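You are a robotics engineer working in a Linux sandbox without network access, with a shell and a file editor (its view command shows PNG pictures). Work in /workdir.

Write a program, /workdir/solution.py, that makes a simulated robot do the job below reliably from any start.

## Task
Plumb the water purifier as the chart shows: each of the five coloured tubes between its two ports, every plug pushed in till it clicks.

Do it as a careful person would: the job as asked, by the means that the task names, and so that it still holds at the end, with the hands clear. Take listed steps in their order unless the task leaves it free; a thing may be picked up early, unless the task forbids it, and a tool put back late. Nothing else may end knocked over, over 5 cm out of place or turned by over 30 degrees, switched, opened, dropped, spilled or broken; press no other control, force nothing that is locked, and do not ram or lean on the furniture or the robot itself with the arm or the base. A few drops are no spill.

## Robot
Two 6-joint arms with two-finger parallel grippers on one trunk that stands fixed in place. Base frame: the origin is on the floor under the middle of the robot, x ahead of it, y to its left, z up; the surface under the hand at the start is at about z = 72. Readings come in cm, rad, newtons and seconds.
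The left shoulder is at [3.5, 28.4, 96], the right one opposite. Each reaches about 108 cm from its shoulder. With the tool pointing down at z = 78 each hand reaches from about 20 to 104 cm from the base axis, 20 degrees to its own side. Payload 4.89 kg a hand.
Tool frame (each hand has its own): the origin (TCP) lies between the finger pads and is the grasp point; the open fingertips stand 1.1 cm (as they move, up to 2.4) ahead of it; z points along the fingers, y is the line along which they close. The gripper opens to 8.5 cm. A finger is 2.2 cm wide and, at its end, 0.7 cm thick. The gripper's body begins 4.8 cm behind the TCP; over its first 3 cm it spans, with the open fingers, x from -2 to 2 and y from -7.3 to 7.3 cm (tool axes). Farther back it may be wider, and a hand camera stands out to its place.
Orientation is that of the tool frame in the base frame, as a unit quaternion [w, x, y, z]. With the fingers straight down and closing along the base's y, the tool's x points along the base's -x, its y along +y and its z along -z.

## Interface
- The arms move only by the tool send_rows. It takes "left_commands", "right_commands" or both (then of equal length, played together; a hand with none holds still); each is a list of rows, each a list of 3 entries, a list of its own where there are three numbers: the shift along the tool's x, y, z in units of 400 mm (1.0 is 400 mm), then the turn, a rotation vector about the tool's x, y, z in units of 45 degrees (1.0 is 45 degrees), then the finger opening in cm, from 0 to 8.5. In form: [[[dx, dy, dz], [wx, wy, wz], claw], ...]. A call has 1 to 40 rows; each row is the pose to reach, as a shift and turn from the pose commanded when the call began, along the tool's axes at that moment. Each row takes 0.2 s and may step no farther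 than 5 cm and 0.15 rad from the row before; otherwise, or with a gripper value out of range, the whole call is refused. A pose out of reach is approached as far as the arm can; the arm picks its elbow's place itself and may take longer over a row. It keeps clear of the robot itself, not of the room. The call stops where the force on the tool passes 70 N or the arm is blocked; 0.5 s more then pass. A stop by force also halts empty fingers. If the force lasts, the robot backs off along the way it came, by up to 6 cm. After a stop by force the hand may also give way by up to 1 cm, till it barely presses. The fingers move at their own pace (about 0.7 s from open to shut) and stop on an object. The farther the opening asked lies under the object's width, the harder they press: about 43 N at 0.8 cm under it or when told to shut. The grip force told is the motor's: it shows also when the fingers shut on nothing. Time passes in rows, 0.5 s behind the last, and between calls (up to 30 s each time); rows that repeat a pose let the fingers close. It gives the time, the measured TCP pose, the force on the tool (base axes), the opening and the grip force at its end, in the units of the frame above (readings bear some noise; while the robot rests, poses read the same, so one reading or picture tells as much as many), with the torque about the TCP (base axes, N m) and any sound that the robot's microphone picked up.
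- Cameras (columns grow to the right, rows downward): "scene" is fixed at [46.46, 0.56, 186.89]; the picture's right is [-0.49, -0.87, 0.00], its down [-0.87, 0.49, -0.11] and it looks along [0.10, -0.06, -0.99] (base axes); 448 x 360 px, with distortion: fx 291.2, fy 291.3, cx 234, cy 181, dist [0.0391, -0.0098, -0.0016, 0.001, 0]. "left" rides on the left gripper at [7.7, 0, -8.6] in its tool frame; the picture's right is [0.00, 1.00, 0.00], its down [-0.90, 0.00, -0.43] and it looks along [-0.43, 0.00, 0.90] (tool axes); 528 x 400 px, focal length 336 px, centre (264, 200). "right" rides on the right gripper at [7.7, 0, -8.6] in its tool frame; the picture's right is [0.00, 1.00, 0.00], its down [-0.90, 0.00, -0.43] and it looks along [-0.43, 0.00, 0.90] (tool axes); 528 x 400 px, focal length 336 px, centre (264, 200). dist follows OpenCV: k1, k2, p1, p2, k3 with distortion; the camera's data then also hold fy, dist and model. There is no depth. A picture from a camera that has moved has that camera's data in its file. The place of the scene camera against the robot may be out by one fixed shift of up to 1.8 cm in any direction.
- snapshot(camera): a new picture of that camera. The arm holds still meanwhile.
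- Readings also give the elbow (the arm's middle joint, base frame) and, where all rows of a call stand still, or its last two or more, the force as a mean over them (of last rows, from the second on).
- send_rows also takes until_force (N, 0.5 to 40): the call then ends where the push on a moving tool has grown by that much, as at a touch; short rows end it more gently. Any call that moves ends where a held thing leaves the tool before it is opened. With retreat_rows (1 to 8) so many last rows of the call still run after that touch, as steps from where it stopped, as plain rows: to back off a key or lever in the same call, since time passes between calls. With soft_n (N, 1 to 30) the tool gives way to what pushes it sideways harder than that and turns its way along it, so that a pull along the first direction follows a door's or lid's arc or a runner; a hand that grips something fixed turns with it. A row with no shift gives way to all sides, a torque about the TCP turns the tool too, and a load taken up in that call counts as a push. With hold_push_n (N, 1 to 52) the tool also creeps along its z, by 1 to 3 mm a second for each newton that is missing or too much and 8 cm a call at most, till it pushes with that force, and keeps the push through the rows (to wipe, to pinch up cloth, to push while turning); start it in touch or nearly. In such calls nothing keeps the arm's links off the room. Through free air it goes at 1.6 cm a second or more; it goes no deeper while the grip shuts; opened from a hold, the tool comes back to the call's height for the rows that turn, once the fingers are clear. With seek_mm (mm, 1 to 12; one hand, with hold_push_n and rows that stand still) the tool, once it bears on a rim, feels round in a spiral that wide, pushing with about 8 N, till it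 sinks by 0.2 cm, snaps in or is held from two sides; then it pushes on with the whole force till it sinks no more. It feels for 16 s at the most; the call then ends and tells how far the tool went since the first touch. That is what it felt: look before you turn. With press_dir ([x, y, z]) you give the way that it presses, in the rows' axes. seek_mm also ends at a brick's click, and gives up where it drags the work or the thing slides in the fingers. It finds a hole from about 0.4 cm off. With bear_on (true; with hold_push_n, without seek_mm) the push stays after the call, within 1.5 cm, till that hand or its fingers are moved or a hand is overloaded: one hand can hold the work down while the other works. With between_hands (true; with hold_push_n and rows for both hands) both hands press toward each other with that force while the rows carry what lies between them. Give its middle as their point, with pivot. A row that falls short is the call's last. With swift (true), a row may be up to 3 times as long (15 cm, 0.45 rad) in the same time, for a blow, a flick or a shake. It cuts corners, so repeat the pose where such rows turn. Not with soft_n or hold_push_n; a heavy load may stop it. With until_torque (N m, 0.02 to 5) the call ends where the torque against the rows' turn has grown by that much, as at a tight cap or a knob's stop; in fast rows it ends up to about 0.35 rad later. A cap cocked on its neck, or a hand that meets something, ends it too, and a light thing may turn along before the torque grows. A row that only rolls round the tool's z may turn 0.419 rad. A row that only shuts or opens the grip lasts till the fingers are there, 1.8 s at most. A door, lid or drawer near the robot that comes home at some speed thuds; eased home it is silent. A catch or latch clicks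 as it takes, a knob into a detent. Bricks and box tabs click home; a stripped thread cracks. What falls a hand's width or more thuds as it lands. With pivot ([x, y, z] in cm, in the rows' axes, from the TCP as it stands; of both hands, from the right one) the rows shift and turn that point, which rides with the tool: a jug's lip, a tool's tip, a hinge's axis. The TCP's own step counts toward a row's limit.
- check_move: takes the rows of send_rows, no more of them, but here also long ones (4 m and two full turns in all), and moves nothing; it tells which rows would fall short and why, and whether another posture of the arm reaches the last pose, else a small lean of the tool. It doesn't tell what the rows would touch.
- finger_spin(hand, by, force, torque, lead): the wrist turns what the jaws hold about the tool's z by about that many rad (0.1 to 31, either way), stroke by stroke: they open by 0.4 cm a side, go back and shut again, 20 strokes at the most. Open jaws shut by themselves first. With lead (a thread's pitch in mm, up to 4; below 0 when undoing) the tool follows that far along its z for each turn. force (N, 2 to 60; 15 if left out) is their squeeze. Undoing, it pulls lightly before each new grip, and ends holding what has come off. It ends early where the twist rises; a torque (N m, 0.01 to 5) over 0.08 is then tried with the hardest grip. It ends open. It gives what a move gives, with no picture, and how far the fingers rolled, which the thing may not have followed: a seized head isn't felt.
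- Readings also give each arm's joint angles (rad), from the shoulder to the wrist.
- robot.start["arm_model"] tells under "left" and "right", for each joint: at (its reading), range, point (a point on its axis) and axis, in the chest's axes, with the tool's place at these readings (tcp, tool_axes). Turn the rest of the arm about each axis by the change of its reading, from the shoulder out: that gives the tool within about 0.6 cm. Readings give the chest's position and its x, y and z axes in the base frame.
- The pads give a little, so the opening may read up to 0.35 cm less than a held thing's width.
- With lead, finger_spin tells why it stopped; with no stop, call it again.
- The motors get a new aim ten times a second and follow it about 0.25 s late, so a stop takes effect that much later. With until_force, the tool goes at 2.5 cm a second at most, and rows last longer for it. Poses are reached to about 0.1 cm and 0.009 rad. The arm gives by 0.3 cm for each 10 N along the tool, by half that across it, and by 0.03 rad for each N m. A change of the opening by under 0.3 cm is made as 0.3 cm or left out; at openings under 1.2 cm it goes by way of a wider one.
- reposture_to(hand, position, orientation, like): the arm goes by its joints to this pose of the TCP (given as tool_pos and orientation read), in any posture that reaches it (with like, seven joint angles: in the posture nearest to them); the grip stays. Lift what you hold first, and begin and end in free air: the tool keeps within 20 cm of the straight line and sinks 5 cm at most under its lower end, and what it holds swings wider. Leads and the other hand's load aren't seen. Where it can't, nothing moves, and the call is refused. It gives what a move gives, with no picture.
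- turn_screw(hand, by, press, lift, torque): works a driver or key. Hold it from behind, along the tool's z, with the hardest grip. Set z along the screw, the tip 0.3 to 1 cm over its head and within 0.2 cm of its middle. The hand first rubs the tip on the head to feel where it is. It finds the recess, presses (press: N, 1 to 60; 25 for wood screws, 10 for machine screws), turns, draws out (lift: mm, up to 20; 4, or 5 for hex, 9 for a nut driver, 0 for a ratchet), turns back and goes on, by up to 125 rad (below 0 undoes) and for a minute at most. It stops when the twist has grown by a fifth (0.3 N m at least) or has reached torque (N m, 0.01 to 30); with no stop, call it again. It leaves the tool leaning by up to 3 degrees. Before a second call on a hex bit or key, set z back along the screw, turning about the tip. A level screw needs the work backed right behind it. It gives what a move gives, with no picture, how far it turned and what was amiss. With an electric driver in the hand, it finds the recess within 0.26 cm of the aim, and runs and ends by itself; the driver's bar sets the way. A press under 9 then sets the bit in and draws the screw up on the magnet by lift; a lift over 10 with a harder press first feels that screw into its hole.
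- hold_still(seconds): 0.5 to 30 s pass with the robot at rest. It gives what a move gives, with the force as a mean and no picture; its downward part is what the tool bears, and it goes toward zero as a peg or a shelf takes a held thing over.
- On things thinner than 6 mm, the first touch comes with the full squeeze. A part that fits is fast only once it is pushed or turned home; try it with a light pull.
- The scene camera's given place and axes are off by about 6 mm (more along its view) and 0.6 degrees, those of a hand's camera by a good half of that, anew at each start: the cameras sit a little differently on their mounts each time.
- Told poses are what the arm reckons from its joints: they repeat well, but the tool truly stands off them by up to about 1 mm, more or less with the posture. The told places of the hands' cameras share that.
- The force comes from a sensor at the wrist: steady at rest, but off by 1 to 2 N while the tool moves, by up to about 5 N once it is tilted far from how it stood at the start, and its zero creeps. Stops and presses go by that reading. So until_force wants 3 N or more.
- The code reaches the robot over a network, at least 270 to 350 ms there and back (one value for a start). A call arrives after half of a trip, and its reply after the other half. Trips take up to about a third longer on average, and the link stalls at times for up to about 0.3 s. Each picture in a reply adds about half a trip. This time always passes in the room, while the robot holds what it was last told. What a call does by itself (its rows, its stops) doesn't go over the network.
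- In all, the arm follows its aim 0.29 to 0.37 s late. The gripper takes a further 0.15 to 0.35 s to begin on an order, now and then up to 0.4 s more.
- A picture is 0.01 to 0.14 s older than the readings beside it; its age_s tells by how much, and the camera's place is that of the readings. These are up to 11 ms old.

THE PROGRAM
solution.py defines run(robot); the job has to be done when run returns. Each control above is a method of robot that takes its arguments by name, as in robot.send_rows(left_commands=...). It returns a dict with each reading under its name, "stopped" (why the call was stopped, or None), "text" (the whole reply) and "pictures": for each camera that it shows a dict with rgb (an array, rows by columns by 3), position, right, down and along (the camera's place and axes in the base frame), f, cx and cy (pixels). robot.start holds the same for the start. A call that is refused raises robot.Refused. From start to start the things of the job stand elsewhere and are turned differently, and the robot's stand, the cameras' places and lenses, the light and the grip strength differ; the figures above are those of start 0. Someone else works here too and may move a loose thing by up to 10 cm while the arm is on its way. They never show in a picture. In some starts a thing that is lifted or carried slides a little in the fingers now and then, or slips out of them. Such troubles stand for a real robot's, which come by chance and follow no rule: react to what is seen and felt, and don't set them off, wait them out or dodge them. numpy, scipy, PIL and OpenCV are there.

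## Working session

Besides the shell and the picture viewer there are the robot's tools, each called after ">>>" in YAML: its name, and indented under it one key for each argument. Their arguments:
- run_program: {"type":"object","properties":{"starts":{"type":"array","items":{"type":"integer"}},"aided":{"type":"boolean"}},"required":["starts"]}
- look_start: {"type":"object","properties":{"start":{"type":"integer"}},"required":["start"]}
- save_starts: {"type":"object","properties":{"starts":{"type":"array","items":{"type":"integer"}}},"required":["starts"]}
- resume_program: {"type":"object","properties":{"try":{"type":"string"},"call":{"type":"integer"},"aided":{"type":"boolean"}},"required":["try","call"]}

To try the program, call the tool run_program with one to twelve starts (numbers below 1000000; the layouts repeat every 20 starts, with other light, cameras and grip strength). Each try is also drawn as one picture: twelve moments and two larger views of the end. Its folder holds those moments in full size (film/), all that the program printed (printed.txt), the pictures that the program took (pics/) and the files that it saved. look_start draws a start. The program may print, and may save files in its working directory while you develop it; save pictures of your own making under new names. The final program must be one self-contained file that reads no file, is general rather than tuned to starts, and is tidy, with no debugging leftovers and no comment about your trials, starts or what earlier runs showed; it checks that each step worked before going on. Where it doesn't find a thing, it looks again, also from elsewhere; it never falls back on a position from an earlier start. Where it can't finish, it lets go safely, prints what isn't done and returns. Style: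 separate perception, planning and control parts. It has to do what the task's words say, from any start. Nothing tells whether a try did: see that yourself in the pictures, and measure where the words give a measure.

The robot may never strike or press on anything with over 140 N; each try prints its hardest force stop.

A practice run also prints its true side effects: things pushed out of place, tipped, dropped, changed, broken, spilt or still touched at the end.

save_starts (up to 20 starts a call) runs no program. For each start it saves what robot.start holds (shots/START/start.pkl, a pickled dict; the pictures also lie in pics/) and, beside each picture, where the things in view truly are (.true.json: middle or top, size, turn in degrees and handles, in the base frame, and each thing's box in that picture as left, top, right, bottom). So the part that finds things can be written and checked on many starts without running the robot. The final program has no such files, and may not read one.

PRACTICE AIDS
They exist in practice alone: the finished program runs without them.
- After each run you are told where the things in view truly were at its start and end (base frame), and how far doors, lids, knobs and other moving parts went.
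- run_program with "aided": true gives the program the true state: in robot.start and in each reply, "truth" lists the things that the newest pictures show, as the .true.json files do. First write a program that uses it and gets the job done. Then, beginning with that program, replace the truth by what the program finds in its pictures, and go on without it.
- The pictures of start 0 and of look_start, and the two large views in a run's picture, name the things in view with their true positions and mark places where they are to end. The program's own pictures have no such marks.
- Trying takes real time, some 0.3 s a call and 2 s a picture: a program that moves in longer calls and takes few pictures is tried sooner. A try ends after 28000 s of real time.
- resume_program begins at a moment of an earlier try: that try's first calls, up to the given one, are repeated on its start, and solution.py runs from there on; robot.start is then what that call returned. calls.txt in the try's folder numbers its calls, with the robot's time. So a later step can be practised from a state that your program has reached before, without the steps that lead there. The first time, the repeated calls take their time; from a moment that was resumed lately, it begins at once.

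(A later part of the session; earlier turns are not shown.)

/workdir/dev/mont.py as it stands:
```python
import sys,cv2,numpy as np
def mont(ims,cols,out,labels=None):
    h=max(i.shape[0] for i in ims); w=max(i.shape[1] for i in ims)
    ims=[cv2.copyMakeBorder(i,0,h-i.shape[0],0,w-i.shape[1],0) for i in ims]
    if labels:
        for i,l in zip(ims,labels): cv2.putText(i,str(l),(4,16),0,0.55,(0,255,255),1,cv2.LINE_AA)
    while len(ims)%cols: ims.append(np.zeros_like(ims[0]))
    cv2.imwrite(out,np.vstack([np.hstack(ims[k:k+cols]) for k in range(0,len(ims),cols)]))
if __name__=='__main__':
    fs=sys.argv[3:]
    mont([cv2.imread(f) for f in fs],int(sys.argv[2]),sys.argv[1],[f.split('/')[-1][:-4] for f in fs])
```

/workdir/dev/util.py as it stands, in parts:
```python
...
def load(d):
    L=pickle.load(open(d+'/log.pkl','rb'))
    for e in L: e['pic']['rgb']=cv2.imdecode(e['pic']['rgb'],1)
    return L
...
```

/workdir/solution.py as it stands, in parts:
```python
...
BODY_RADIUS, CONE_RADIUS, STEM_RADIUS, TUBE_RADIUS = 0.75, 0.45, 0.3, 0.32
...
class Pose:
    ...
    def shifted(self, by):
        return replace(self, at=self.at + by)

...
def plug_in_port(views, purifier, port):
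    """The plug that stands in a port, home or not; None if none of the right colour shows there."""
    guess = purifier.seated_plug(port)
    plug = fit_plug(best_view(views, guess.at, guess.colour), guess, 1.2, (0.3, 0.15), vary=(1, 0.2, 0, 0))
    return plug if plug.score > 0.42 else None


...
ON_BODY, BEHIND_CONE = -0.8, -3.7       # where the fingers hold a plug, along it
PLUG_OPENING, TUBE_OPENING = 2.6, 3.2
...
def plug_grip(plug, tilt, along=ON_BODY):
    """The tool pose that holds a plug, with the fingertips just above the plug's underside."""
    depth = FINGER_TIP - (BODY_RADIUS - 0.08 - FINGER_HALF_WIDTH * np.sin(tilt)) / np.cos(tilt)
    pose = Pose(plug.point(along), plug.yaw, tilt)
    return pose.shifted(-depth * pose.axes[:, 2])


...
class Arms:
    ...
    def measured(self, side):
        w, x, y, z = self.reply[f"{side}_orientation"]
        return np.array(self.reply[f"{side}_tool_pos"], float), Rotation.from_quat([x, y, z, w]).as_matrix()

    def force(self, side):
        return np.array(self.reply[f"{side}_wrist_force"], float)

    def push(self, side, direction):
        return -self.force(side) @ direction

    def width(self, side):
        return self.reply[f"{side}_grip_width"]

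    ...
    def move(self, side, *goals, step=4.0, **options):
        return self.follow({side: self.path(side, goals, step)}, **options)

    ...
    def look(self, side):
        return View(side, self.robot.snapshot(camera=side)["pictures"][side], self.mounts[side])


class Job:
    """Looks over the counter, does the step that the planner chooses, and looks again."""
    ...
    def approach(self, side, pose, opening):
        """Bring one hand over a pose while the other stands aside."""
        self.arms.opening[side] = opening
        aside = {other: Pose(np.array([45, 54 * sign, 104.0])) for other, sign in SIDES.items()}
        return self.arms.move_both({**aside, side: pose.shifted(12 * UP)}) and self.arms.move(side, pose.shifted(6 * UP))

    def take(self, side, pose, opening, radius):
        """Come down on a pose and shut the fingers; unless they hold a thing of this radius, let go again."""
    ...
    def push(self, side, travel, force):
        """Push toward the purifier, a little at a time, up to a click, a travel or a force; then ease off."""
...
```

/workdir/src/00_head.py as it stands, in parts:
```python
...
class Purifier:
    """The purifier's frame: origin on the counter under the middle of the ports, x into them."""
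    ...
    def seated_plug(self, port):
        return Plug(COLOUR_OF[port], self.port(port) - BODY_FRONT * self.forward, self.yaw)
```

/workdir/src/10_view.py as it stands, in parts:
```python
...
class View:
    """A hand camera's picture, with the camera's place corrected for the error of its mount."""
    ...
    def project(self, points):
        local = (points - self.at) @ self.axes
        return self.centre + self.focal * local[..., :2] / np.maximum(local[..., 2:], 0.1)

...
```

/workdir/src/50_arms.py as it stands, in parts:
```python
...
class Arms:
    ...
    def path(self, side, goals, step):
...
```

```bash
cd /workdir && cat src/50_arms.py src/60_job.py; cat dev/hook.py
```

```text
# ======================================================================================
# Control
# ======================================================================================

class Arms:
    """Moves the two hands between poses and keeps their latest readings."""

    def __init__(self, robot):
        self.robot = robot
        self.reply = robot.start
        self.opening = {side: MAX_OPENING for side in SIDES}
        self.mounts = {side: np.zeros(6) for side in SIDES}
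        self.poses, self.aims = {}, {}
        self.clicks = 0
        for side in SIDES:
            self.poses[side] = Pose(np.zeros(3))
            self.resume_from_reading(side)

    def measured(self, side):
        w, x, y, z = self.reply[f"{side}_orientation"]
        return np.array(self.reply[f"{side}_tool_pos"], float), Rotation.from_quat([x, y, z, w]).as_matrix()

    def force(self, side):
        return np.array(self.reply[f"{side}_wrist_force"], float)

    def push(self, side, direction):
        return -self.force(side) @ direction

    def width(self, side):
        return self.reply[f"{side}_grip_width"]

    def resume_from_reading(self, side):
        at, axes = self.aims[side] = self.measured(side)
        known = self.poses[side].yaw
        yaw = known + wrap(np.arctan2(-axes[0, 1], axes[1, 1]) - known)
        self.poses[side] = Pose(at, yaw, np.arcsin(axes[:, 2] @ heading(yaw)))

    def row(self, side, pose):
        at, axes = self.aims[side]
        turn = Rotation.from_matrix(axes.T @ pose.axes).as_rotvec()
        return [(axes.T @ (pose.at - at) / 40).tolist(), (turn / (np.pi / 4)).tolist(), float(self.opening[side])]

    def follow(self, paths, **options):
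        """Play one list of poses for each hand named; False if the robot stopped early."""
        count = max(len(path) for path in paths.values())
        for first in range(0, count, MAX_ROWS):
            parts = {side: (path + path[-1:] * count)[first:min(first + MAX_ROWS, count)] for side, path in paths.items()}
            rows = {f"{side}_commands": [self.row(side, pose) for pose in part] for side, part in parts.items()}
            self.reply = self.robot.send_rows(**rows, **options)
            self.clicks += "snap" in (self.reply.get("heard") or "")
            if self.reply["stopped"]:
                for side in paths:
                    self.resume_from_reading(side)
                return False
            for side, part in parts.items():
                self.poses[side] = part[-1]
                self.aims[side] = part[-1].at, part[-1].axes
        for side in paths:
            self.trim_aim(side)
        return True

    def trim_aim(self, side):
        """Rows count from the robot's own aim; in free air the readings keep ours from drifting off it."""
        if np.linalg.norm(self.force(side)) < 3.5:
            (at, axes), (read_at, read_axes) = self.aims[side], self.measured(side)
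            turn = Rotation.from_matrix(axes.T @ read_axes).as_rotvec()
            self.aims[side] = at + 0.35 * (read_at - at), axes @ Rotation.from_rotvec(0.35 * turn).as_matrix()

    def path(self, side, goals, step):
        poses, last = [], self.poses[side]
        for goal in goals:
            turn = np.hypot(goal.yaw - last.yaw, goal.tilt - last.tilt)
            count = int(np.ceil(max(np.linalg.norm(goal.at - last.at) / step, turn / 0.12, 1)))
            poses += [last.toward(goal, (k + 1) / count) for k in range(count)]
            last = goal
        return poses + [last]

    def move(self, side, *goals, step=4.0, **options):
        return self.follow({side: self.path(side, goals, step)}, **options)

    def move_both(self, goals):
        return self.follow({side: self.path(side, [goal], 4.0) for side, goal in goals.items()})

    def grip(self, side, opening):
        self.opening[side] = opening
        self.follow({side: [self.poses[side]]})

    def feel_for_hole(self, side, direction):
        pose = self.poses[side]
        ended = self.follow({side: [pose] * 2}, hold_push_n=10, seek_mm=9, press_dir=(pose.axes.T @ direction).tolist())
        self.resume_from_reading(side)
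        return ended

    def look(self, side):
        return View(side, self.robot.snapshot(camera=side)["pictures"][side], self.mounts[side])


class Job:
    """Looks over the counter, does the step that the planner chooses, and looks again."""
    MAX_LOOKS = 60

    def __init__(self, robot):
        self.arms = Arms(robot)
        self.reach = {side: Reach(robot.start, side) for side in SIDES}
        self.progress = Progress()
        self.purifier = None

    def run(self):
        if not self.locate_purifier():
            return
        doers = {Shift: self.shift, Fit: self.fit, Press: self.press}
        fruitless = 0
        for _ in range(self.MAX_LOOKS):
            views = self.survey(fruitless)
            unlatched = self.check_ports(views)
            if len(self.progress.seated) == len(PORTS):
                return
            planner = Planner(CounterMap(views, self.purifier), self.reach, self.progress)
            step = planner.next_step(unlatched)
            dbg_plan(planner, step)
            if step is None:
                fruitless += 1
                if fruitless > 4:
                    return
                continue
            fruitless = 0
            done = doers[type(step)](step)
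            if not done: dbg('  SETBACK')
            self.progress.setbacks[step.colour] = 0 if done else self.progress.setbacks[step.colour] + 1

    # --- looking

    def look_from(self, frame, x, y, z, yaw=0.0, tilt=0.0, offset=0.0):
        """A picture from each hand, the two standing mirror-wise in a frame, both `offset` to the left."""
        self.arms.opening = dict.fromkeys(SIDES, MAX_OPENING)
        self.arms.move_both({side: Pose(frame.to_base([x, offset + y * sign, z]), frame.yaw + yaw * sign, tilt)
                             for side, sign in SIDES.items()})
        return [self.arms.look(side) for side in SIDES]

    def locate_purifier(self):
        robot_frame = Purifier(COUNTER_Z * UP, 0.0)
        for vantage in ((50, 22, 26, 0, 0.4), (56, 18, 28, 0, 0.35), (46, 30, 30, 0, 0.45), (62, 26, 30, 0, 0.3)):
            views = self.look_from(robot_frame, *vantage)
            rough = find_purifier(views)
            if rough is None:
                continue
            for close in ((-16, 22, 18, 0, 0.6), (-9, 24, 15, 0.55, 0.3), (-9, 24, 15, -0.55, 0.3),
                          (-8, 20, 14, 0, 0), (-9, 20, 12, 0, 0.65)):
                views += self.look_from(rough, *close)
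            if found := calibrate(views, rough):
                self.purifier, self.arms.mounts = found
                dbg(self.purifier)
                return True
        return False

    def survey(self, variant):
        """Four pictures that cover the counter; each variant takes them from other places."""
        x, y, z = ((-37, 0, 33), (-30, 7, 36), (-34, -7, 40), (-24, 0, 30))[variant % 4]
        nearer = np.copysign(13.5, sum(pose.at[1] for pose in self.arms.poses.values()))
        return [view for offset in (nearer, -nearer) for view in self.look_from(self.purifier, x, 27, z, 0, -0.05, y + offset)]

    def check_ports(self, views):
        """Look closely at each port that is not as believed; return the plugs that stand in one unlatched."""
        unlatched = {}
        for port in PORTS:
            if bool(plug_in_port(views, self.purifier, port)) == (port in self.progress.seated):
                continue
            side = "left" if self.purifier.port(port)[1] > 0 else "right"
            self.approach(side, Pose(self.purifier.to_base([-9, PORTS[port], 9]), self.purifier.yaw, 0.25), MAX_OPENING)
            view = self.arms.look(side)
            plug = plug_in_port([view], self.purifier, port)
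            dbg('  CLOSE LOOK', port, port in self.progress.seated, plug)
            if plug and port not in self.progress.seated:
                unlatched[port] = plug
            elif not plug and find_port(view, self.purifier, port) is not None:
                self.progress.seated.discard(port)
        return unlatched

    # --- handling

    def approach(self, side, pose, opening):
        """Bring one hand over a pose while the other stands aside."""
        self.arms.opening[side] = opening
        aside = {other: Pose(np.array([45, 54 * sign, 104.0])) for other, sign in SIDES.items()}
        return self.arms.move_both({**aside, side: pose.shifted(12 * UP)}) and self.arms.move(side, pose.shifted(6 * UP))

    def take(self, side, pose, opening, radius):
        """Come down on a pose and shut the fingers; unless they hold a thing of this radius, let go again."""
        self.arms.opening[side] = opening
        self.arms.move(side, pose.shifted(1.8 * UP), step=1.5)
        self.arms.move(side, pose, step=0.5, until_force=8)
        short = self.arms.measured(side)[0][2] - pose.at[2]
        self.arms.grip(side, 0)
        dbg('  take short %.2f width %.2f grip %.0f' % (short, self.arms.width(side), self.arms.reply[side + '_grip_force']))
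        if self.holds(side, radius):
            return True
        self.let_go(side)
        return False

    def holds(self, side, radius):
        return -0.35 < self.arms.width(side) - 2 * radius < 0.15

    def carry(self, side, route, radius):
        """Carry what is held along a route; if it snags or is lost, set it down and return False."""
        guard = {"until_force": 10} if self.progress.seated else {}
        if self.arms.move(side, *route, step=2.5, **guard) and self.holds(side, radius):
            return True
        dbg('  CARRY FAILED', self.arms.reply['stopped'], self.arms.width(side), self.arms.force(side))
        self.set_down(side)
        return False

    def set_down(self, side):
        """Lower whatever is still in the hand onto the counter, away from the modules, and let go."""
        if self.arms.width(side) > 0.15:
            pose = self.arms.poses[side]
            x, y, z = self.purifier.to_local(pose.at)
            for height in (z, FINGER_TIP + 0.3):
                self.arms.move(side, replace(pose, at=self.purifier.to_base([min(x, -12), y, height])), step=1, until_force=10)
        self.let_go(side)

    def let_go(self, side, opening=4.0):
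        self.arms.grip(side, opening)
        pose, back = self.arms.poses[side], -self.purifier.forward
        self.arms.move(side, pose.shifted(4 * UP + 0.4 * back), pose.shifted(11 * UP + 2 * back), step=2)

    def push(self, side, travel, force):
        """Push toward the purifier, a little at a time, up to a click, a travel or a force; then ease off."""
        arms, forward = self.arms, self.purifier.forward
        clicks, start = arms.clicks, arms.measured(side)[0]
        log = []
        for _ in range(int((travel + 2) / 0.25)):
            if arms.clicks > clicks or (arms.measured(side)[0] - start) @ forward > travel or arms.push(side, forward) > force:
                break
            arms.move(side, arms.poses[side].shifted(0.25 * forward))
            log.append('%.2f:%.0f' % ((arms.measured(side)[0] - start) @ forward - travel, arms.push(side, forward)))
        dbg('  push', arms.clicks > clicks, ' '.join(log))
        arms.move(side, replace(arms.poses[side], at=arms.measured(side)[0]))

    # --- the steps

    def shift(self, step):
        side, end = step.side, step.route[-1]
        if not (self.approach(side, step.pinch, TUBE_OPENING) and self.take(side, step.pinch, TUBE_OPENING, TUBE_RADIUS)
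                and self.carry(side, [*step.route[:-1], end.shifted(1.5 * UP)], TUBE_RADIUS)):
            return False
        self.arms.move(side, end, step=0.5, until_force=8)
        self.let_go(side, 6.0)
        self.progress.shifts[step.colour] += 1
        return True

    def fit(self, step):
        side, forward = step.side, self.purifier.forward
        if not self.approach(side, plug_grip(step.plug, step.tilt), 4.0):
            return False
        plug = fit_plug(self.arms.look(side), step.plug, 0.9, (0.3, 0.1))
        dbg_plug('  hover', plug)
        grip, home = plug_grip(plug, step.tilt), plug_grip(self.purifier.seated_plug(step.port), step.tilt)
        lifted = grip.shifted(7 * UP - max(self.purifier.to_local(grip.at)[0] + 6, 0) * forward)
        route = [lifted, home.shifted(3 * UP - 8 * forward), home.shifted(-3.5 * forward)]
        if not (plug.score > 0.5 and self.take(side, grip, PLUG_OPENING, BODY_RADIUS) and self.carry(side, route, BODY_RADIUS)):
            return False
        dbg_plug('  held', replace(self.purifier.seated_plug(step.port), at=self.purifier.seated_plug(step.port).at - 3.5 * forward), side)
        home = home.shifted(dbg_offset())
        clicks = self.arms.clicks
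        if not self.enter(side, home):
            self.arms.move(side, self.arms.poses[side].shifted(-3 * forward), step=1)
            self.set_down(side)
            return False
        if self.arms.clicks == clicks:
            self.push(side, (home.at - self.arms.measured(side)[0]) @ forward + 0.2, dbg_force(32))
        clicked = self.arms.clicks > clicks
        self.let_go(side)
        if clicked:
            self.progress.seated.add(step.port)
        return clicked

    def enter(self, side, home):
        """Bring the stem into the port, feeling for the hole if it meets the rim."""
        arms, forward = self.arms, self.purifier.forward
        arms.move(side, home.shifted(-2.2 * forward), step=1)
        if arms.move(side, home.shifted(-0.7 * forward), step=0.25, until_force=6):
            return True
        dbg('  rim', arms.measured(side)[0] - home.at, arms.force(side))
        sank = not arms.feel_for_hole(side, forward)
        dbg('  seek', arms.measured(side)[0] - home.at, arms.reply['stopped'], arms.reply.get('heard'))
        arms.move(side, replace(home, at=arms.poses[side].at))
        return sank and self.holds(side, BODY_RADIUS)

    def press(self, step):
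        side, clicks = step.side, self.arms.clicks
        if not (self.approach(side, step.grip, TUBE_OPENING) and self.take(side, step.grip, TUBE_OPENING, TUBE_RADIUS)):
            return False
        home = plug_grip(self.purifier.seated_plug(step.port), step.grip.tilt, PLUG_BACK - FINGER_HALF_WIDTH)
        self.push(side, (home.at - step.grip.at) @ self.purifier.forward + 1.0, 45)
        clicked = self.arms.clicks > clicks
        self.let_go(side)
        if clicked:
            self.progress.seated.add(step.port)
        return clicked


def run(robot):
    job = Job(robot)
    job.run()
    print(len(job.progress.seated), 'seated')


# ---- dev hooks
import pickle as _pk, time as _tm, traceback as _tb
np.set_printoptions(precision=2, suppress=True, linewidth=200)
class _Spy:
    def __init__(s, robot):
        s.r = robot; s.start = robot.start; s.Refused = robot.Refused; s.log = []; s.n = 0; s.truth = robot.start.get('truth'); s.last = robot.start; s.t = 0
    def __getattr__(s, name):
        f = getattr(s.r, name)
        def call(**kw):
            r = f(**kw); s.n += 1
            s.truth = r.get('truth', s.truth)
            if 'left_tool_pos' in r: s.last = r; s.t = r['time_s']
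            if name == 'snapshot':
                c = kw['camera']; p = dict(r['pictures'][c]); p['rgb'] = cv2.imencode('.png', p['rgb'])[1]
                import sys
                fr = sys._getframe(1); names = []
                while fr: names.append(fr.f_code.co_name); fr = fr.f_back
                s.log.append(dict(n=s.n, side=c, pic=p, truth=r.get('truth'), tag=[x for x in names[:5] if x not in ('look', '<listcomp>', '<dictcomp>')][:3], last={k: v for k, v in s.last.items() if k not in ('text', 'truth', 'pictures', 'arm_model')}, mounts=dict(_JOB[0].arms.mounts) if _JOB else None, purifier=(lambda q: q and (q.origin, q.yaw))(getattr(_JOB[0], 'purifier', None)) if _JOB else None))
            if r.get('stopped') and 'as much as was asked' not in r['stopped']: dbg('STOP', r['stopped'][:200])
            if r.get('heard') and r['heard'] != 'snap': dbg('heard', r['heard'])
            for k in r:
                if 'short' in k: dbg(k, r[k])
            return r
        return call
_JOB = []; _SPY = []
_DBG = open('dbg.txt', 'w')
def dbg(*a): print(f'[{_SPY[0].n} {_SPY[0].t:.0f}s]', *a, file=_DBG, flush=True)
_run = run
_init = Job.__init__
def _i(self, *a, **k):
    _init(self, *a, **k); _JOB.append(self)
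Job.__init__ = _i
def run(robot):
    s = _Spy(robot); _SPY.append(s); t = _tm.time()
    try: _run(s)
    finally:
        _pk.dump(s.log, open('log.pkl', 'wb')); print('real %.0f s, cpu %.0f s' % (_tm.time() - t, _tm.process_time()))
def dbg_plan(planner, step):
    P = planner.purifier
    dbg('TUBES', ' | '.join('%s%s ' % (t.colour, ' hid%d' % np.sum(~t.shown) if not t.shown.all() else '') + ' '.join('(%.0f,%.0f,%.0f°%s)' % (*P.to_local(p.at)[:2], np.degrees(p.yaw), ' %.2f' % p.score if p.score < .7 else '') for p in t.plugs) for t in planner.tubes))
    if isinstance(step, Shift): dbg('SHIFT', step.colour, step.side, 'cost %.1f' % step.cost, P.to_local(step.pinch.at)[:2].round(), '%.0f°' % np.degrees(step.pinch.yaw), '->', P.to_local(step.route[-1].at)[:2].round(), '%.0f°' % np.degrees(step.route[-1].yaw))
    elif step: dbg(type(step).__name__.upper(), step.colour, step.port, step.side, 'cost %.1f' % step.cost)
    else: dbg('NO STEP')
def dbg_plug(tag, plug, side=None):
    s = _SPY[0]
    if side and s.truth: _JOB[0].arms.look(side)
    T = [t for t in s.truth or [] if t['name'] == plug.colour + ' plug']
    if not T: return side or dbg(tag, 'score %.2f' % plug.score)
    t = min(T, key=lambda t: np.linalg.norm(t['centre'] - plug.at)); d = t['centre'] - plug.at
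    dbg(tag, 'true-est', np.array([d @ heading(plug.yaw), d @ heading(plug.yaw + np.pi / 2), d[2]]), 'yaw %.0f tilt %s score %.2f' % (np.degrees(wrap(2 * (np.radians(t['yaw'] + 90) - plug.yaw)) / 2), t['tilt'], plug.score))
_OFF = []; _FORCE = []
def dbg_offset():
    o = _OFF.pop(0) if _OFF else (0, 0)
    if any(o): dbg('  offset', o)
    return np.array([0, *o])
def dbg_force(f): return (_FORCE.pop(0) if _FORCE else 0) or f
```

```bash
cd /workdir && cat dev/util.py dev/show.py dev/brief.py dev/t_plan.py; ls runs/011_start4 runs/011_start4/film | head -40; for r in 4 17 16; do echo == $r; grep -A6 "PRESS" runs/011_start$r/dbg.txt | grep -v TUBES | cut -c1-330 | head -24; done
```

```text
import pickle,glob,sys,os
import numpy as np,cv2
sys.path.insert(0,'/workdir/dev')
from mont import mont
def load(d):
    L=pickle.load(open(d+'/log.pkl','rb'))
    for e in L: e['pic']['rgb']=cv2.imdecode(e['pic']['rgb'],1)
    return L
def topdown(views,P,res=0.12,x0=-36,x1=4,y0=-52,y1=52):
    xs=np.arange(x1,x0,-res); ys=np.arange(y1,y0,-res)
    Y,X=np.meshgrid(ys,xs); pts=P.to_base(np.dstack([X,Y,0*X+0.5]))
    out=np.zeros(X.shape+(3,),np.float32); best=np.full(X.shape,1e9)
    for v in views:
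        px=v.project(pts); d=np.linalg.norm(pts-v.at,axis=2)+1e9*~v.shows(pts)+1e3*((px[...,1]>250)&(abs(px[...,0]-260)>105))
        m=d<best; out[m]=v.sample(v.rgb,pts)[m]; best=np.minimum(best,d)
    return np.clip(out[...,::-1]*270,0,255).astype(np.uint8)
"""show.py run n [n...] : the survey ending at call n: raw views + maps"""
import sys,time; sys.path.insert(0,'dev')
from util import *
exec(''.join(open(f).read() for f in sorted(glob.glob('src/[0-4]*.py'))))
BGR=dict(red=(0,0,255),yellow=(0,220,220),green=(0,200,0),white=(255,255,255),blue=(255,80,0))
def survey(L,n):
    S=[e for e in L if 'survey' in e['tag'] and e['n']<=n][-4:]
    P=Purifier(*S[0]['purifier']); return S,P,[View(e['side'],e['pic'],e['mounts'][e['side']]) for e in S]
def draw(V,P):
    M=CounterMap(V,P)
    im=sum(np.clip(M.shares[c],0,1)[...,None]*np.array(BGR[c])*.7 for c in CHART).clip(0,255).astype(np.uint8)
    px=lambda p: tuple(((P.to_local(p)[:2]-M.CORNER)/M.CELL).round().astype(int)[::-1].tolist())
    for c in CHART:
        t=M.tube(c,[])
        if t:
            for p in t.plugs: cv2.arrowedLine(im,px(p.at),px(p.point(4)),(255,0,255),1)
            for k,q in enumerate(t.line): cv2.circle(im,px(q),1,(255,255,0) if t.shown[k] else (255,0,255),-1)
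    return im[::-1,::-1].copy()
if __name__=='__main__':
    rows=[]
    for a in sys.argv[1:]:
        d,n=a.split(':'); S,P,V=survey(load('runs/'+d),int(n))
        m=draw(V,P); raw=[e['pic']['rgb'][::-1,::-1,::-1] for e in S[:2]]
        rows.append(np.hstack([cv2.resize(m,(880,400))]+raw))
    cv2.imwrite('v/m.png',np.vstack(rows))
import sys,re
"""one short line per step"""
for d in sys.argv[1:]:
    print('==',d); out=[]; tubes=''
    for l in open(d+'/dbg.txt'):
        m=re.match(r'\[(\d+) (\d+)s\] (.*)',l.rstrip())
        if not m: continue
        n,t,b=m.groups(); b=b.strip()
        if b.startswith('TUBES'): tubes=b[6:]
        elif b.startswith(('SHIFT','FIT','PRESS','NO STEP')):
            w=b.split(); c=w[1]; own=[x for x in tubes.split(' | ') if x.startswith(c)]
            out.append(f'{n} {w[0][0]} '+(own[0] if own and w[0]!='NO' else 'NONE '+tubes if w[0]=='NO' else c)+(' '+w[2][0]+' c'+w[4] if w[0]=='SHIFT' else ''))
        elif out:
            if b.startswith('take'):
                s,w=float(b.split()[2]),float(b.split()[4])
                if abs(s)>.15 or not(.4<w<.6 or 1.4<w<1.55): out[-1]+=' '+b
            elif b.startswith('push'):
                f=[int(x.split(':')[1]) for x in b.split()[2:]]; out[-1]+=' push %s %dN@%s'%(b.split()[1][0],max(f+[0]),b.split()[-1].split(':')[0])
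            elif b.startswith(('hover','held')):
                m=re.search(r'\[(.*)\]',b); s=float(b.split()[-1])
                if (m and max(abs(float(x)) for x in m.group(1).split())>.3) or (b.startswith('hover') and s<.6): out[-1]+=' '+b
            elif b.startswith('seek'): out[-1]+=' '+re.sub(r'stopped in row \d+ \(\w+ hand\):|; the commanded.*one','',b)[:90]
            elif b.startswith('rim') or 'sank and bears' in b: pass
            else: out[-1]+=' '+b[:110]
    print('\n'.join(out))
import sys,time; sys.path.insert(0,'dev')
from util import *
exec(''.join(open(f).read() for f in sorted(glob.glob('src/[0-4]*.py'))))
np.set_printoptions(precision=1,suppress=True)
for d in sys.argv[1:]:
    L=load(d)
    st=pickle.load(open('shots/%d/start.pkl'%(int(d.split('start')[1])%20),'rb'))
    S=[e for e in L if 'survey' in e['tag']]
    for k in (0,20):
        O=S[k:k+4]; t0=time.time()
        P=Purifier(*O[0]['purifier']); V=[View(e['side'],e['pic'],e['mounts'][e['side']]) for e in O]
        pl=Planner(CounterMap(V,P),{s:Reach(st,s) for s in SIDES},Progress()); t1=time.time()
        s=pl.next_step({}); t2=time.time()
        print(d,'%.1f %.1f'%(t1-t0,t2-t1),[(t.colour,int((~t.shown).sum()),len(t.plugs),(lambda s:s and (s.side[0],round(float(s.cost)),round(P.to_local(s.route[-1].at)[0])))(pl.line_up(t))) for t in pl.tubes],type(s).__name__,[p for p in PORTS if plug_in_port(V,P,p)])
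runs/011_start4:
calls.txt
dbg.txt
film
film.png
log.pkl
pics
printed.txt
solution.py

runs/011_start4/film:
00_0s.png
01_39s.png
02_97s.png
03_147s.png
04_224s.png
05_314s.png
06_480s.png
07_673s.png
08_833s.png
09_974s.png
10_1202s.png
11_1388s.png
== 4
[175 388s] PRESS green PUMP IN right cost 0.8
[180 398s]   take short -0.03 width 0.47 grip 41
[185 405s]   push True -2.07:6 -2.01:9 -1.86:13 -1.72:17 -1.38:14
[194 418s] FIT yellow SEDIMENT OUT left cost 1.8
[197 424s]   hover true-est [0.05 0.03 0.07] yaw 0 tilt 90 score 0.81
[200 430s]   take short 0.02 width 1.48 grip 41
--
[341 755s] PRESS white MEMBRANE IN right cost -1.8
[346 765s]   take short 0.01 width 0.47 grip 39
[353 774s]   push False -1.46:9 -1.36:14 -1.31:20 -1.30:27 -1.28:34 -1.25:43 -1.26:50
[356 780s]   SETBACK
[365 792s]   CLOSE LOOK MEMBRANE IN False Plug(colour='white', at=array([ 73.14, -35.3 ,  76.33]), yaw=np.float64(-0.0008338940120924399), score=0.7754557132720947)
[365 792s] PRESS white MEMBRANE IN right cost -1.8
[370 802s]   take short -0.00 width 0.55 grip 40
[379 814s]   push False -1.91:2 -1.77:9 -1.62:15 -1.51:19 -1.46:23 -1.43:30 -1.38:37 -1.36:44 -1.34:51
[382 821s]   SETBACK
[391 834s]   CLOSE LOOK SEDIMENT OUT True Plug(colour='yellow', at=array([73.41, -0.77, 76.33]), yaw=np.float64(-0.0008338940120924399), score=0.733061671257019)
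[394 839s]   CLOSE LOOK MEMBRANE IN False Plug(colour='white', at=array([ 73.27, -35.26,  76.33]), yaw=np.float64(-0.0008338940120924399), score=0.7822328805923462)
[394 839s] PRESS white MEMBRANE IN right cost -1.8
[399 850s]   take short -0.05 width 0.51 grip 41
[407 860s]   push False -1.70:6 -1.61:10 -1.51:14 -1.40:18 -1.37:25 -1.38:35 -1.36:42 -1.34:48
[410 867s]   SETBACK
[419 880s]   CLOSE LOOK MEMBRANE IN False Plug(colour='white', at=array([ 73.17, -35.33,  76.33]), yaw=np.float64(-0.0008338940120924399), score=0.7819373607635498)
[419 880s] PRESS white MEMBRANE IN right cost -1.8
== 17
[158 345s] PRESS yellow SEDIMENT OUT left cost 1.3
[163 357s]   take short 0.01 width 0.56 grip 31
[172 369s]   push False -2.10:5 -1.92:7 -1.83:10 -1.69:15 -1.61:19 -1.57:26 -1.53:33 -1.51:39 -1.49:47
[175 376s]   SETBACK
[184 389s]   CLOSE LOOK SEDIMENT OUT False Plug(colour='yellow', at=array([77.77,  4.33, 76.43]), yaw=np.float64(-0.00232764737299318), score=0.7801355123519897)
[184 389s] PRESS yellow SEDIMENT OUT left cost 1.3
[189 401s]   take short 0.03 width 0.51 grip 31
[199 415s]   push False -2.25:3 -2.09:9 -1.99:14 -1.91:18 -1.79:23 -1.68:27 -1.61:33 -1.58:39 -1.56:44 -1.53:54
[202 422s]   SETBACK
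[211 436s]   CLOSE LOOK SEDIMENT OUT False Plug(colour='yellow', at=array([77.81,  4.35, 76.43]), yaw=np.float64(-0.00232764737299318), score=0.7796834111213684)
[211 436s] PRESS yellow SEDIMENT OUT left cost 1.3
[216 447s]   take short -0.00 width 0.51 grip 30
[226 461s]   push False -2.18:4 -2.08:8 -1.94:13 -1.83:16 -1.72:20 -1.62:25 -1.52:30 -1.49:36 -1.47:42 -1.46:52
[229 468s]   SETBACK
[238 481s]   CLOSE LOOK SEDIMENT OUT False Plug(colour='yellow', at=array([77.84,  4.38, 76.43]), yaw=np.float64(-0.00232764737299318), score=0.8039640188217163)
[238 481s] PRESS yellow SEDIMENT OUT left cost 1.3
[243 492s]   take short 0.06 width 0.56 grip 30
[253 506s]   push False -2.14:4 -2.05:7 -1.94:12 -1.86:17 -1.71:22 -1.62:26 -1.52:31 -1.49:36 -1.46:42 -1.43:52
[256 514s]   SETBACK
[265 526s]   CLOSE LOOK SEDIMENT OUT False Plug(colour='yellow', at=array([78.26,  4.34, 76.43]), yaw=np.float64(-0.00232764737299318), score=0.5726885199546814)
[265 526s] PRESS yellow SEDIMENT OUT left cost 1.3
[270 538s]   take short -0.00 width 0.51 grip 31
[278 550s]   push False -1.73:4 -1.60:9 -1.54:13 -1.50:18 -1.45:25 -1.43:32 -1.41:43 -1.39:50
[281 556s]   SETBACK
== 16
[151 317s] PRESS green PUMP IN right cost 0.8
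[156 328s]   take short 0.00 width 0.51 grip 32
[160 333s]   push True -1.78:4 -1.65:9 -1.56:12 -1.23:11
[169 346s] FIT yellow SEDIMENT OUT left cost 1.8
[172 352s]   hover true-est [ 0.02 -0.07  0.06] yaw 0 tilt 90 score 0.84
[175 358s]   take short 0.02 width 1.47 grip 32
--
[315 678s] PRESS white MEMBRANE IN right cost -1.8
[320 688s]   take short -0.04 width 0.51 grip 32
[327 698s]   push False -1.64:6 -1.58:13 -1.55:21 -1.53:27 -1.53:34 -1.51:41 -1.49:48
[330 703s]   SETBACK
[339 716s]   CLOSE LOOK MEMBRANE IN False Plug(colour='white', at=array([ 83.36, -35.04,  76.44]), yaw=np.float64(0.0011880412454483569), score=0.7417256832122803)
[339 716s] PRESS white MEMBRANE IN right cost -1.8
[344 727s]   take short -0.02 width 0.56 grip 32
[352 737s]   push False -1.72:6 -1.61:10 -1.55:16 -1.52:24 -1.50:30 -1.49:37 -1.47:44 -1.44:54
[355 744s]   SETBACK
[364 756s]   CLOSE LOOK MEMBRANE IN False Plug(colour='white', at=array([ 83.75, -35.07,  76.44]), yaw=np.float64(0.0011880412454483569), score=0.7624574303627014)
[364 756s] PRESS white MEMBRANE IN right cost -1.8
[369 766s]   take short 0.01 width 0.51 grip 31
[375 774s]   push False -1.43:13 -1.41:21 -1.38:27 -1.36:35 -1.34:45 -1.33:51
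[378 780s]   SETBACK
[387 793s]   CLOSE LOOK MEMBRANE IN False Plug(colour='white', at=array([ 83.76, -35.11,  76.44]), yaw=np.float64(0.0011880412454483569), score=0.7655907273292542)
[387 793s] PRESS white MEMBRANE IN right cost -1.8
[392 803s]   take short 0.02 width 0.51 grip 32
```

```bash
cd /workdir && cat dev/mont.py; cat > dev/cl.py <<'E'
import sys; sys.path.insert(0,'dev')
from util import *
exec(''.join(open(f).read() for f in sorted(glob.glob('src/[0-4]*.py'))))
out=[]
for a in sys.argv[1:]:
    d,ns,port=a.split(':'); L=load('runs/'+d)
    for n in ns.split(','):
        e=[e for e in L if e['n']==int(n)][0]
        P=Purifier(*e['purifier']); v=View(e['side'],e['pic'],e['mounts'][e['side']])
        sp=P.seated_plug(port); c=v.project(sp.at).astype(int)
        im=e['pic']['rgb'][max(c[1]-60,0):c[1]+100,c[0]-70:c[0]+70,::-1]
        T=[t for t in e['truth'] if t['name']==sp.colour+' plug']; t=min(T,key=lambda t:np.linalg.norm(t['centre']-sp.at))
        print(d,n,np.round(t['centre']-sp.at,2),{k:v for k,v in t.items() if k in('yaw','tilt')})
        out.append(cv2.resize(im,(350,400),interpolation=cv2.INTER_CUBIC))
out+= [out[0]*0]*(-len(out)%4)
cv2.imwrite('v/m.png',np.vstack([np.hstack(out[i:i+4]) for i in range(0,len(out),4)]))
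E
python3 dev/cl.py "011_start4:341,365,394,419:MEMBRANE IN" "011_start17:158,184,211,265:SEDIMENT OUT"; grep -B12 -m1 "PRESS white" runs/011_start4/dbg.txt | cut -c1-250;  grep -B12 -m1 "PRESS yellow" runs/011_start17/dbg.txt | cut -c1-250
```

```text
import sys,cv2,numpy as np
def mont(ims,cols,out,labels=None):
    h=max(i.shape[0] for i in ims); w=max(i.shape[1] for i in ims)
    ims=[cv2.copyMakeBorder(i,0,h-i.shape[0],0,w-i.shape[1],0) for i in ims]
    if labels:
        for i,l in zip(ims,labels): cv2.putText(i,str(l),(4,16),0,0.55,(0,255,255),1,cv2.LINE_AA)
    while len(ims)%cols: ims.append(np.zeros_like(ims[0]))
    cv2.imwrite(out,np.vstack([np.hstack(ims[k:k+cols]) for k in range(0,len(ims),cols)]))
if __name__=='__main__':
    fs=sys.argv[3:]
    mont([cv2.imread(f) for f in fs],int(sys.argv[2]),sys.argv[1],[f.split('/')[-1][:-4] for f in fs])
011_start4 341 [-0.55  0.14  0.17] {'yaw': -91.0, 'tilt': 91}
011_start4 365 [-0.45  0.04  0.07] {'yaw': -89.0, 'tilt': 93}
011_start4 394 [-0.45  0.04  0.07] {'yaw': -89.0, 'tilt': 93}
011_start4 419 [-0.45  0.04  0.07] {'yaw': -89.0, 'tilt': 93}
011_start17 158 [-0.83 -0.07 -0.03] {'yaw': -89.0, 'tilt': 94}
011_start17 184 [-0.63 -0.07 -0.03] {'yaw': -90.0, 'tilt': 95}
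011_start17 211 [-0.63 -0.07 -0.03] {'yaw': -90.0, 'tilt': 95}
011_start17 265 [-0.53 -0.07 -0.03] {'yaw': -91.0, 'tilt': 94}
[316 701s] TUBES white (-22,-31,-86°) | blue (-22,-55,-12°) (-20,-41,-1°)
[316 701s] FIT white MEMBRANE IN right cost -1.8
[319 709s]   hover true-est [0.11 0.03 0.17] yaw 1 tilt 90 score 0.82
[322 715s]   take short 0.02 width 1.48 grip 41
[324 726s]   held true-est [ 0.15 -0.06  0.07] yaw 0 tilt 90 score 0.00
[326 730s]   rim [-1.45  0.01 -0.02] [ 0.9  0.6 -0.5]
[327 734s] STOP stopped in row 2 (right hand): it sank and bears again, or is held from two sides; the commanded pose is now the measured one
[327 734s]   seek [-0.6   0.13  0.16] stopped in row 2 (right hand): it sank and bears again, or is held from two sides; the commanded pose is now the measured one None
[329 736s]   push False -0.82:10
[332 742s]   SETBACK
[341 755s]   CLOSE LOOK MEMBRANE IN False Plug(colour='white', at=array([ 73.6 , -35.18,  76.33]), yaw=np.float64(-0.0008338940120924399), score=0.7802575826644897)
[341 755s] TUBES white hid2  | blue (-22,-55,-11°) (-20,-41,-1°)
[341 755s] PRESS white MEMBRANE IN right cost -1.8
[133 283s] FIT yellow SEDIMENT OUT left cost 1.3
[136 290s]   hover true-est [-0.01 -0.16  0.17] yaw 0 tilt 97 score 0.72
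[139 296s]   take short -0.01 width 1.47 grip 31
[141 312s]   held true-est [-0.13  0.02  0.27] yaw 0 tilt 96 score 0.00
[141 312s]   offset (0.55, 0)
[143 316s]   rim [-1.42 -0.06 -0.07] [-0.6  0.3 -0.5]
[144 323s] STOP stopped in row 2 (left hand): it sank and bears again, or is held from two sides; the commanded pose is now the measured one
[144 323s]   seek [-0.67 -0.52 -0.25] stopped in row 2 (left hand): it sank and bears again, or is held from two sides; the commanded pose is now the measured one None
[146 326s]   push False -0.90:10
[149 332s]   SETBACK
[158 345s]   CLOSE LOOK SEDIMENT OUT False Plug(colour='yellow', at=array([77.85,  4.3 , 76.43]), yaw=np.float64(-0.00232764737299318), score=0.7791510820388794)
[158 345s] TUBES yellow (-21,25,80°) | red (-25,40,-5°) (-24,51,-5°) | white (-17,-28,-2°) (-17,-18,-2°) | blue (-25,-38,3°) (-24,-51,-3°)
[158 345s] PRESS yellow SEDIMENT OUT left cost 1.3
```

View /workdir/v/m.png

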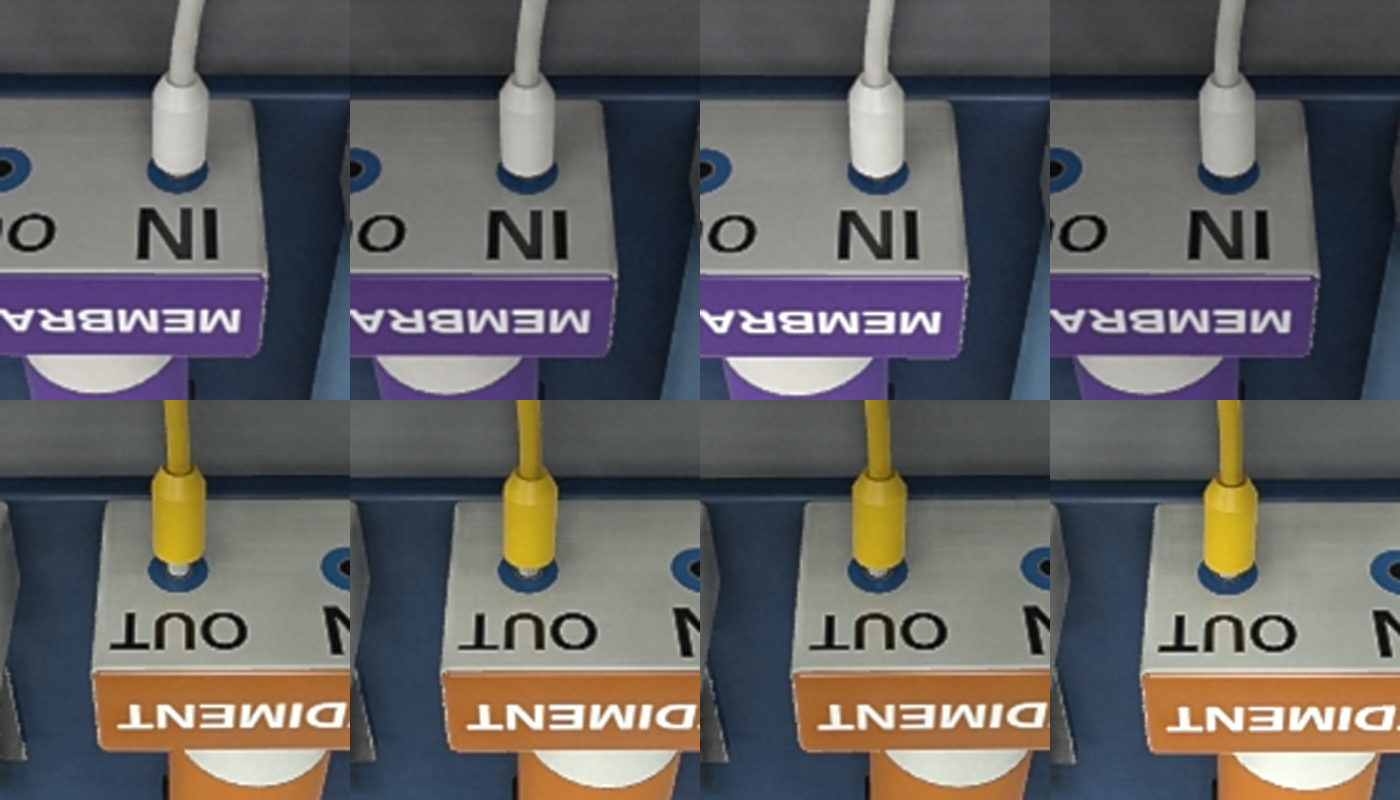

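```bash
cd /workdir && python3 dev/brief.py runs/011_start{2,4,5,7,17,16} | grep -o "push [TF] [0-9]*N@[-0-9.]*\|== .*" | tr '\n' ' ' | sed 's/==/\n==/g' | cut -c1-600; echo; for r in 2 4 5 7 17 16; do grep -m1 "take" runs/011_start$r/dbg.txt; done; sed -n '338,344p' runs/011_start4/calls.txt | cut -c1-200
cat > dev/exp.sh <<'E'
#!/bin/bash
# exp.sh run n expfile : solution for a resume at call n of run
cd /workdir
python3 - "$1" "$2" > /tmp/pre.py <<'P'
import sys,pickle,numpy as np
L=pickle.load(open('runs/%s/log.pkl'%sys.argv[1],'rb')); e=[e for e in L if e['n']<=int(sys.argv[2]) and e['purifier']][-1]
st=pickle.load(open('shots/%d/start.pkl'%(int(sys.argv[1].split('start')[1])%20),'rb'))
def pl(x):
    if isinstance(x,dict): return {k:pl(v) for k,v in x.items()}
    if isinstance(x,(list,tuple,np.ndarray)): return [pl(v) for v in x]
    return float(x) if isinstance(x,np.floating) else x
print('_PUR=',pl(e['purifier'])); print('_MNT=',pl(e['mounts'])); print('_ST=',pl({k:st[k] for k in ('arm_model','chest position','chest axes')}))
P
cat src/[0-9]*.py dev/hook.py /tmp/pre.py - $3 > solution.py <<'P'
def _resumed(robot):
    robot.start = {**_ST, **robot.r.hold_still(seconds=0.5)}
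    job = Job(robot); job.purifier = Purifier(np.array(_PUR[0]), _PUR[1]); job.arms.mounts = {k: np.array(v) for k, v in _MNT.items()}
    return job
def _true(job, side, port):
    job.arms.look(side); sp = job.purifier.seated_plug(port)
    t = min([t for t in _SPY[0].truth if t['name'] == sp.colour + ' plug'], key=lambda t: np.linalg.norm(t['centre'] - sp.at))
    return '%s yaw %s tilt %s' % (t['centre'] - sp.at, t['yaw'], t['tilt'])
P
python3 -m py_compile solution.py && echo built
E
chmod +x dev/exp.sh
cat > dev/x1.py <<'E'
def _run(robot):
    job = _resumed(robot); arms = job.arms; P = job.purifier; side, port = _SIDE, _PORT
    plug = plug_in_port([arms.look(side)], P, port)
    print('before', _true(job, side, port))
    grip = plug_grip(replace(P.seated_plug(port), at=P.seated_plug(port).at + ((plug.at - P.seated_plug(port).at) @ P.forward) * P.forward), 0.0, BEHIND_CONE)
    job.approach(side, grip, TUBE_OPENING); job.take(side, grip, TUBE_OPENING, TUBE_RADIUS)
    print('taken', _true(job, side, port))
    for k in range(10):
        arms.move(side, arms.poses[side].shifted(0.25 * P.forward))
        print(k, arms.measured(side)[0] - grip.at, arms.force(side), arms.width(side), arms.clicks, _true(job, side, port))
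        if arms.clicks or arms.push(side, P.forward) > 40: break
E
(echo '_SIDE,_PORT="right","MEMBRANE IN"'; cat dev/x1.py) > /tmp/x.py; dev/exp.sh 011_start4 365 /tmp/x.py
```

```text
== runs/011_start2 push T 13N@-0.27 push F 9N@-0.79 push T 13N@-1.44 push T 22N@-0.16 push T 16N@-0.38 push T 9N@-0.29 push T 10N@-0.33 push T 15N@-0.27 push F 9N@-0.70 push F 46N@-1.29 push F 50N@-1.30 push F 53N@-1.27 push F 50N@-1.26 push F 52N@-1.33 push F 50N@-1.30 push F 50N@-1.30 push F 50N@-1.28 push F 49N@-1.22 push F 50N@-1.26 push F 50N@-1.29 push F 47N@-1.28 push F 49N@-1.23 push F 49N@-1.32 push F 46N@-1.25 push F 49N@-1.23 push F 51N@-1.21 push F 49N@-1.26 push F 50N@-1.23 push F 47N@-1.23 push F 48N@-1.21 push T 28N@-0.97 push T 21N@-0.10 push T 16N@-0.18 
== runs/011_start4 push T 15N@-0.30 push F 11N@-0.79 push T 17N@-1.38 push T 15N@-0.38 push T 13N@-0.34 push T 21N@-0.25 push T 14N@-0.47 push T 8N@-0.27 push F 10N@-0.82 push F 50N@-1.26 push F 51N@-1.34 push F 48N@-1.34 push F 51N@-1.30 push F 53N@-1.31 push F 48N@-1.29 push F 51N@-1.32 push F 51N@-1.23 push F 52N@-1.35 push F 46N@-1.37 push F 52N@-1.33 push T 23N@-0.94 push F 31N@0.25 push T 24N@-1.04 push T 21N@-0.22 
== runs/011_start5 push T 18N@-0.26 push F 9N@-0.64 push T 10N@-1.30 push T 20N@-0.28 push T 11N@-0.26 push T 21N@-0.24 push T 17N@-0.41 push T 10N@-0.34 push F 5N@-0.80 push T 11N@-1.30 push T 17N@-0.23 push T 22N@-0.23 
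== runs/011_start7 push T 15N@-0.28 push F 4N@-0.77 push T 22N@-1.21 push T 11N@-0.24 push T 16N@-0.29 push T 25N@-0.09 push T 10N@-0.20 push T 12N@-0.15 push F 12N@-0.53 push T 14N@-1.26 push T 18N@-0.19 push T 11N@-0.24 
== runs/011_start17 push T 17N@-0.24 push F 10N@-0.90 push F 47N@-1.49 push F 54N@-1.53 push F 52N@-1.46 push F 52N@-1.43 push F 50N@-1.39 push F 52N@-1.36 push F 49N@-1.36 push F 52N@-1.38 push T 12N@-0.13 push T 15N@-0.38 push T 18N@-0.16 push T 16N@-0.36 push T 12N@-0.14 push F 10N@-0.71 push F 51N@-0.95 push F 46N@-1.03 push F 48N@-1.05 push F 53N@-1.02 push F 46N@-1.04 push F 53N@-1.07 push F 50N@-1.01 push F 48N@-1.07 push F 51N@-0.99 push F 48N@-1.01 push F 49N@-1.23 push F 48N@-1.06 push F 48N@-1.03 push F 48N@-1.04 push F 49N@-1.24 push F 48N@-1.11 push F 48N@-1.08 push F 51N@-0.98 pu
== runs/011_start16 push T 17N@-0.34 push F 12N@-0.74 push T 12N@-1.23 push T 19N@-0.33 push T 16N@-0.37 push T 16N@-0.42 push T 15N@-0.35 push T 17N@-0.28 push F 12N@-0.78 push F 48N@-1.49 push F 54N@-1.44 push F 51N@-1.33 push F 48N@-1.36 push F 48N@-1.39 push F 48N@-1.31 push F 48N@-1.37 push F 46N@-1.31 push F 51N@-1.26 push F 48N@-1.38 push F 50N@-1.29 push F 52N@-1.20 push F 51N@-1.44 push F 52N@-1.28 push F 46N@-1.31 push F 50N@-1.26 push F 51N@-1.30 push F 48N@-1.33 push F 51N@-1.29 push F 45N@-1.36 push F 52N@-1.25 push F 52N@-1.28 push F 51N@-1.35 push F 48N@-1.35 push F 47N@-1.23 pu

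[29 43s]   take short -0.00 width 0.53 grip 37
[29 41s]   take short 0.03 width 0.55 grip 41
[29 45s]   take short -0.01 width 0.56 grip 34
[29 43s]   take short -0.05 width 0.48 grip 34
[29 43s]   take short -0.01 width 0.56 grip 31
[29 42s]   take short -0.01 width 0.56 grip 32
338 749.4 s snapshot
339 753.3 s send_rows
340 754.8 s send_rows
341 755.1 s snapshot
342 757.8 s send_rows
343 759.3 s send_rows
344 761.0 s send_rows
built
```

>>> resume_program:
  try: "011_start4"
  call: 365
  aided: true

```text
start 4: the program ran to its end; ended at 819 s after 25 calls; force stops 0; side effects: pu white tube b is still touched; pu white tube is still touched; picture: runs/012_start4/film.png
truly, at the start (base frame, cm): red tube middle [50.6, 9.7, 72.5]; red plug middle [61.8, 13.4, 72.7], turned -95.0 degrees; red plug middle [61.6, 8.1, 72.8], turned -73.0 degrees; yellow tube middle [59.3, -18.4, 72.4]; yellow plug middle [70.8, -13.6, 72.7], turned -91.0 degrees; yellow plug middle [70.3, -23.9, 72.7], turned -92.0 degrees; green tube middle [57.1, 32.7, 72.4]; green plug middle [69.4, 33.8, 72.7], turned -110.0 degrees; green plug middle [65.9, 24.0, 72.7], turned -110.0 degrees; white tube middle [51.6, -38.5, 72.4]; white plug middle [62.2, -32.1, 72.7], turned -84.0 degrees; white plug middle [63.3, -42.4, 72.7], turned -84.0 degrees; blue tube middle [54.2, 0.1, 72.7]; blue plug middle [65.4, -3.3, 72.7], turned -133.0 degrees; blue plug middle [61.1, -9.8, 72.7], turned -122.0 degrees
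truly, at the end (base frame, cm): red tube middle [63.8, 16.2, 75.0]; red plug middle [73.7, 28.0, 76.5], turned -90.0 degrees; red plug middle [73.7, 4.5, 76.5], turned -91.0 degrees; yellow tube middle [63.1, 8.5, 74.6]; yellow plug middle [73.7, 17.6, 76.5], turned -90.0 degrees; yellow plug middle [73.6, -0.7, 76.5], turned -91.0 degrees; green tube middle [63.6, 1.8, 74.5]; green plug middle [73.7, 12.4, 76.5], turned -89.0 degrees; green plug middle [73.7, -8.8, 76.5], turned -90.0 degrees; white tube middle [63.6, -25.0, 74.6]; white plug middle [73.7, -14.0, 76.5], turned -89.0 degrees; white plug middle [73.3, -35.2, 76.4], turned -89.0 degrees; blue tube middle [42.1, -51.7, 72.5]; blue plug middle [52.2, -59.6, 72.9], turned 80.0 degrees; blue plug middle [54.1, -46.1, 72.9], turned 90.0 degrees
before [-0.45  0.04  0.07] yaw -89.0 tilt 93
taken [-0.45  0.04  0.07] yaw -89.0 tilt 93
0 [0.09 0.04 0.01] [-4.2  0.7  0.3] 0.51 0 [-0.45  0.04  0.07] yaw -89.0 tilt 93
1 [ 0.2   0.02 -0.03] [-8.8  1.2  1.4] 0.51 0 [-0.45  0.04  0.07] yaw -89.0 tilt 93
2 [ 0.29  0.04 -0.06] [-12.6   0.5   1.7] 0.51 0 [-0.45  0.04  0.07] yaw -89.0 tilt 93
3 [ 0.39  0.01 -0.07] [-17.6   1.    1.7] 0.51 0 [-0.45  0.04  0.07] yaw -89.0 tilt 93
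4 [ 0.53  0.05 -0.11] [-22.4   0.6   3.4] 0.51 0 [-0.45  0.04  0.07] yaw -89.0 tilt 93
5 [ 0.55  0.05 -0.1 ] [-27.3   0.5   3.6] 0.51 0 [-0.45  0.04  0.07] yaw -89.0 tilt 93
6 [ 0.58  0.05 -0.09] [-36.7   0.5   6.2] 0.51 0 [-0.45  0.04  0.07] yaw -89.0 tilt 93
7 [ 0.6   0.04 -0.09] [-42.9  -0.6   7.9] 0.51 0 [-0.45  0.04  0.07] yaw -89.0 tilt 93
real 34 s, cpu 1 s
```

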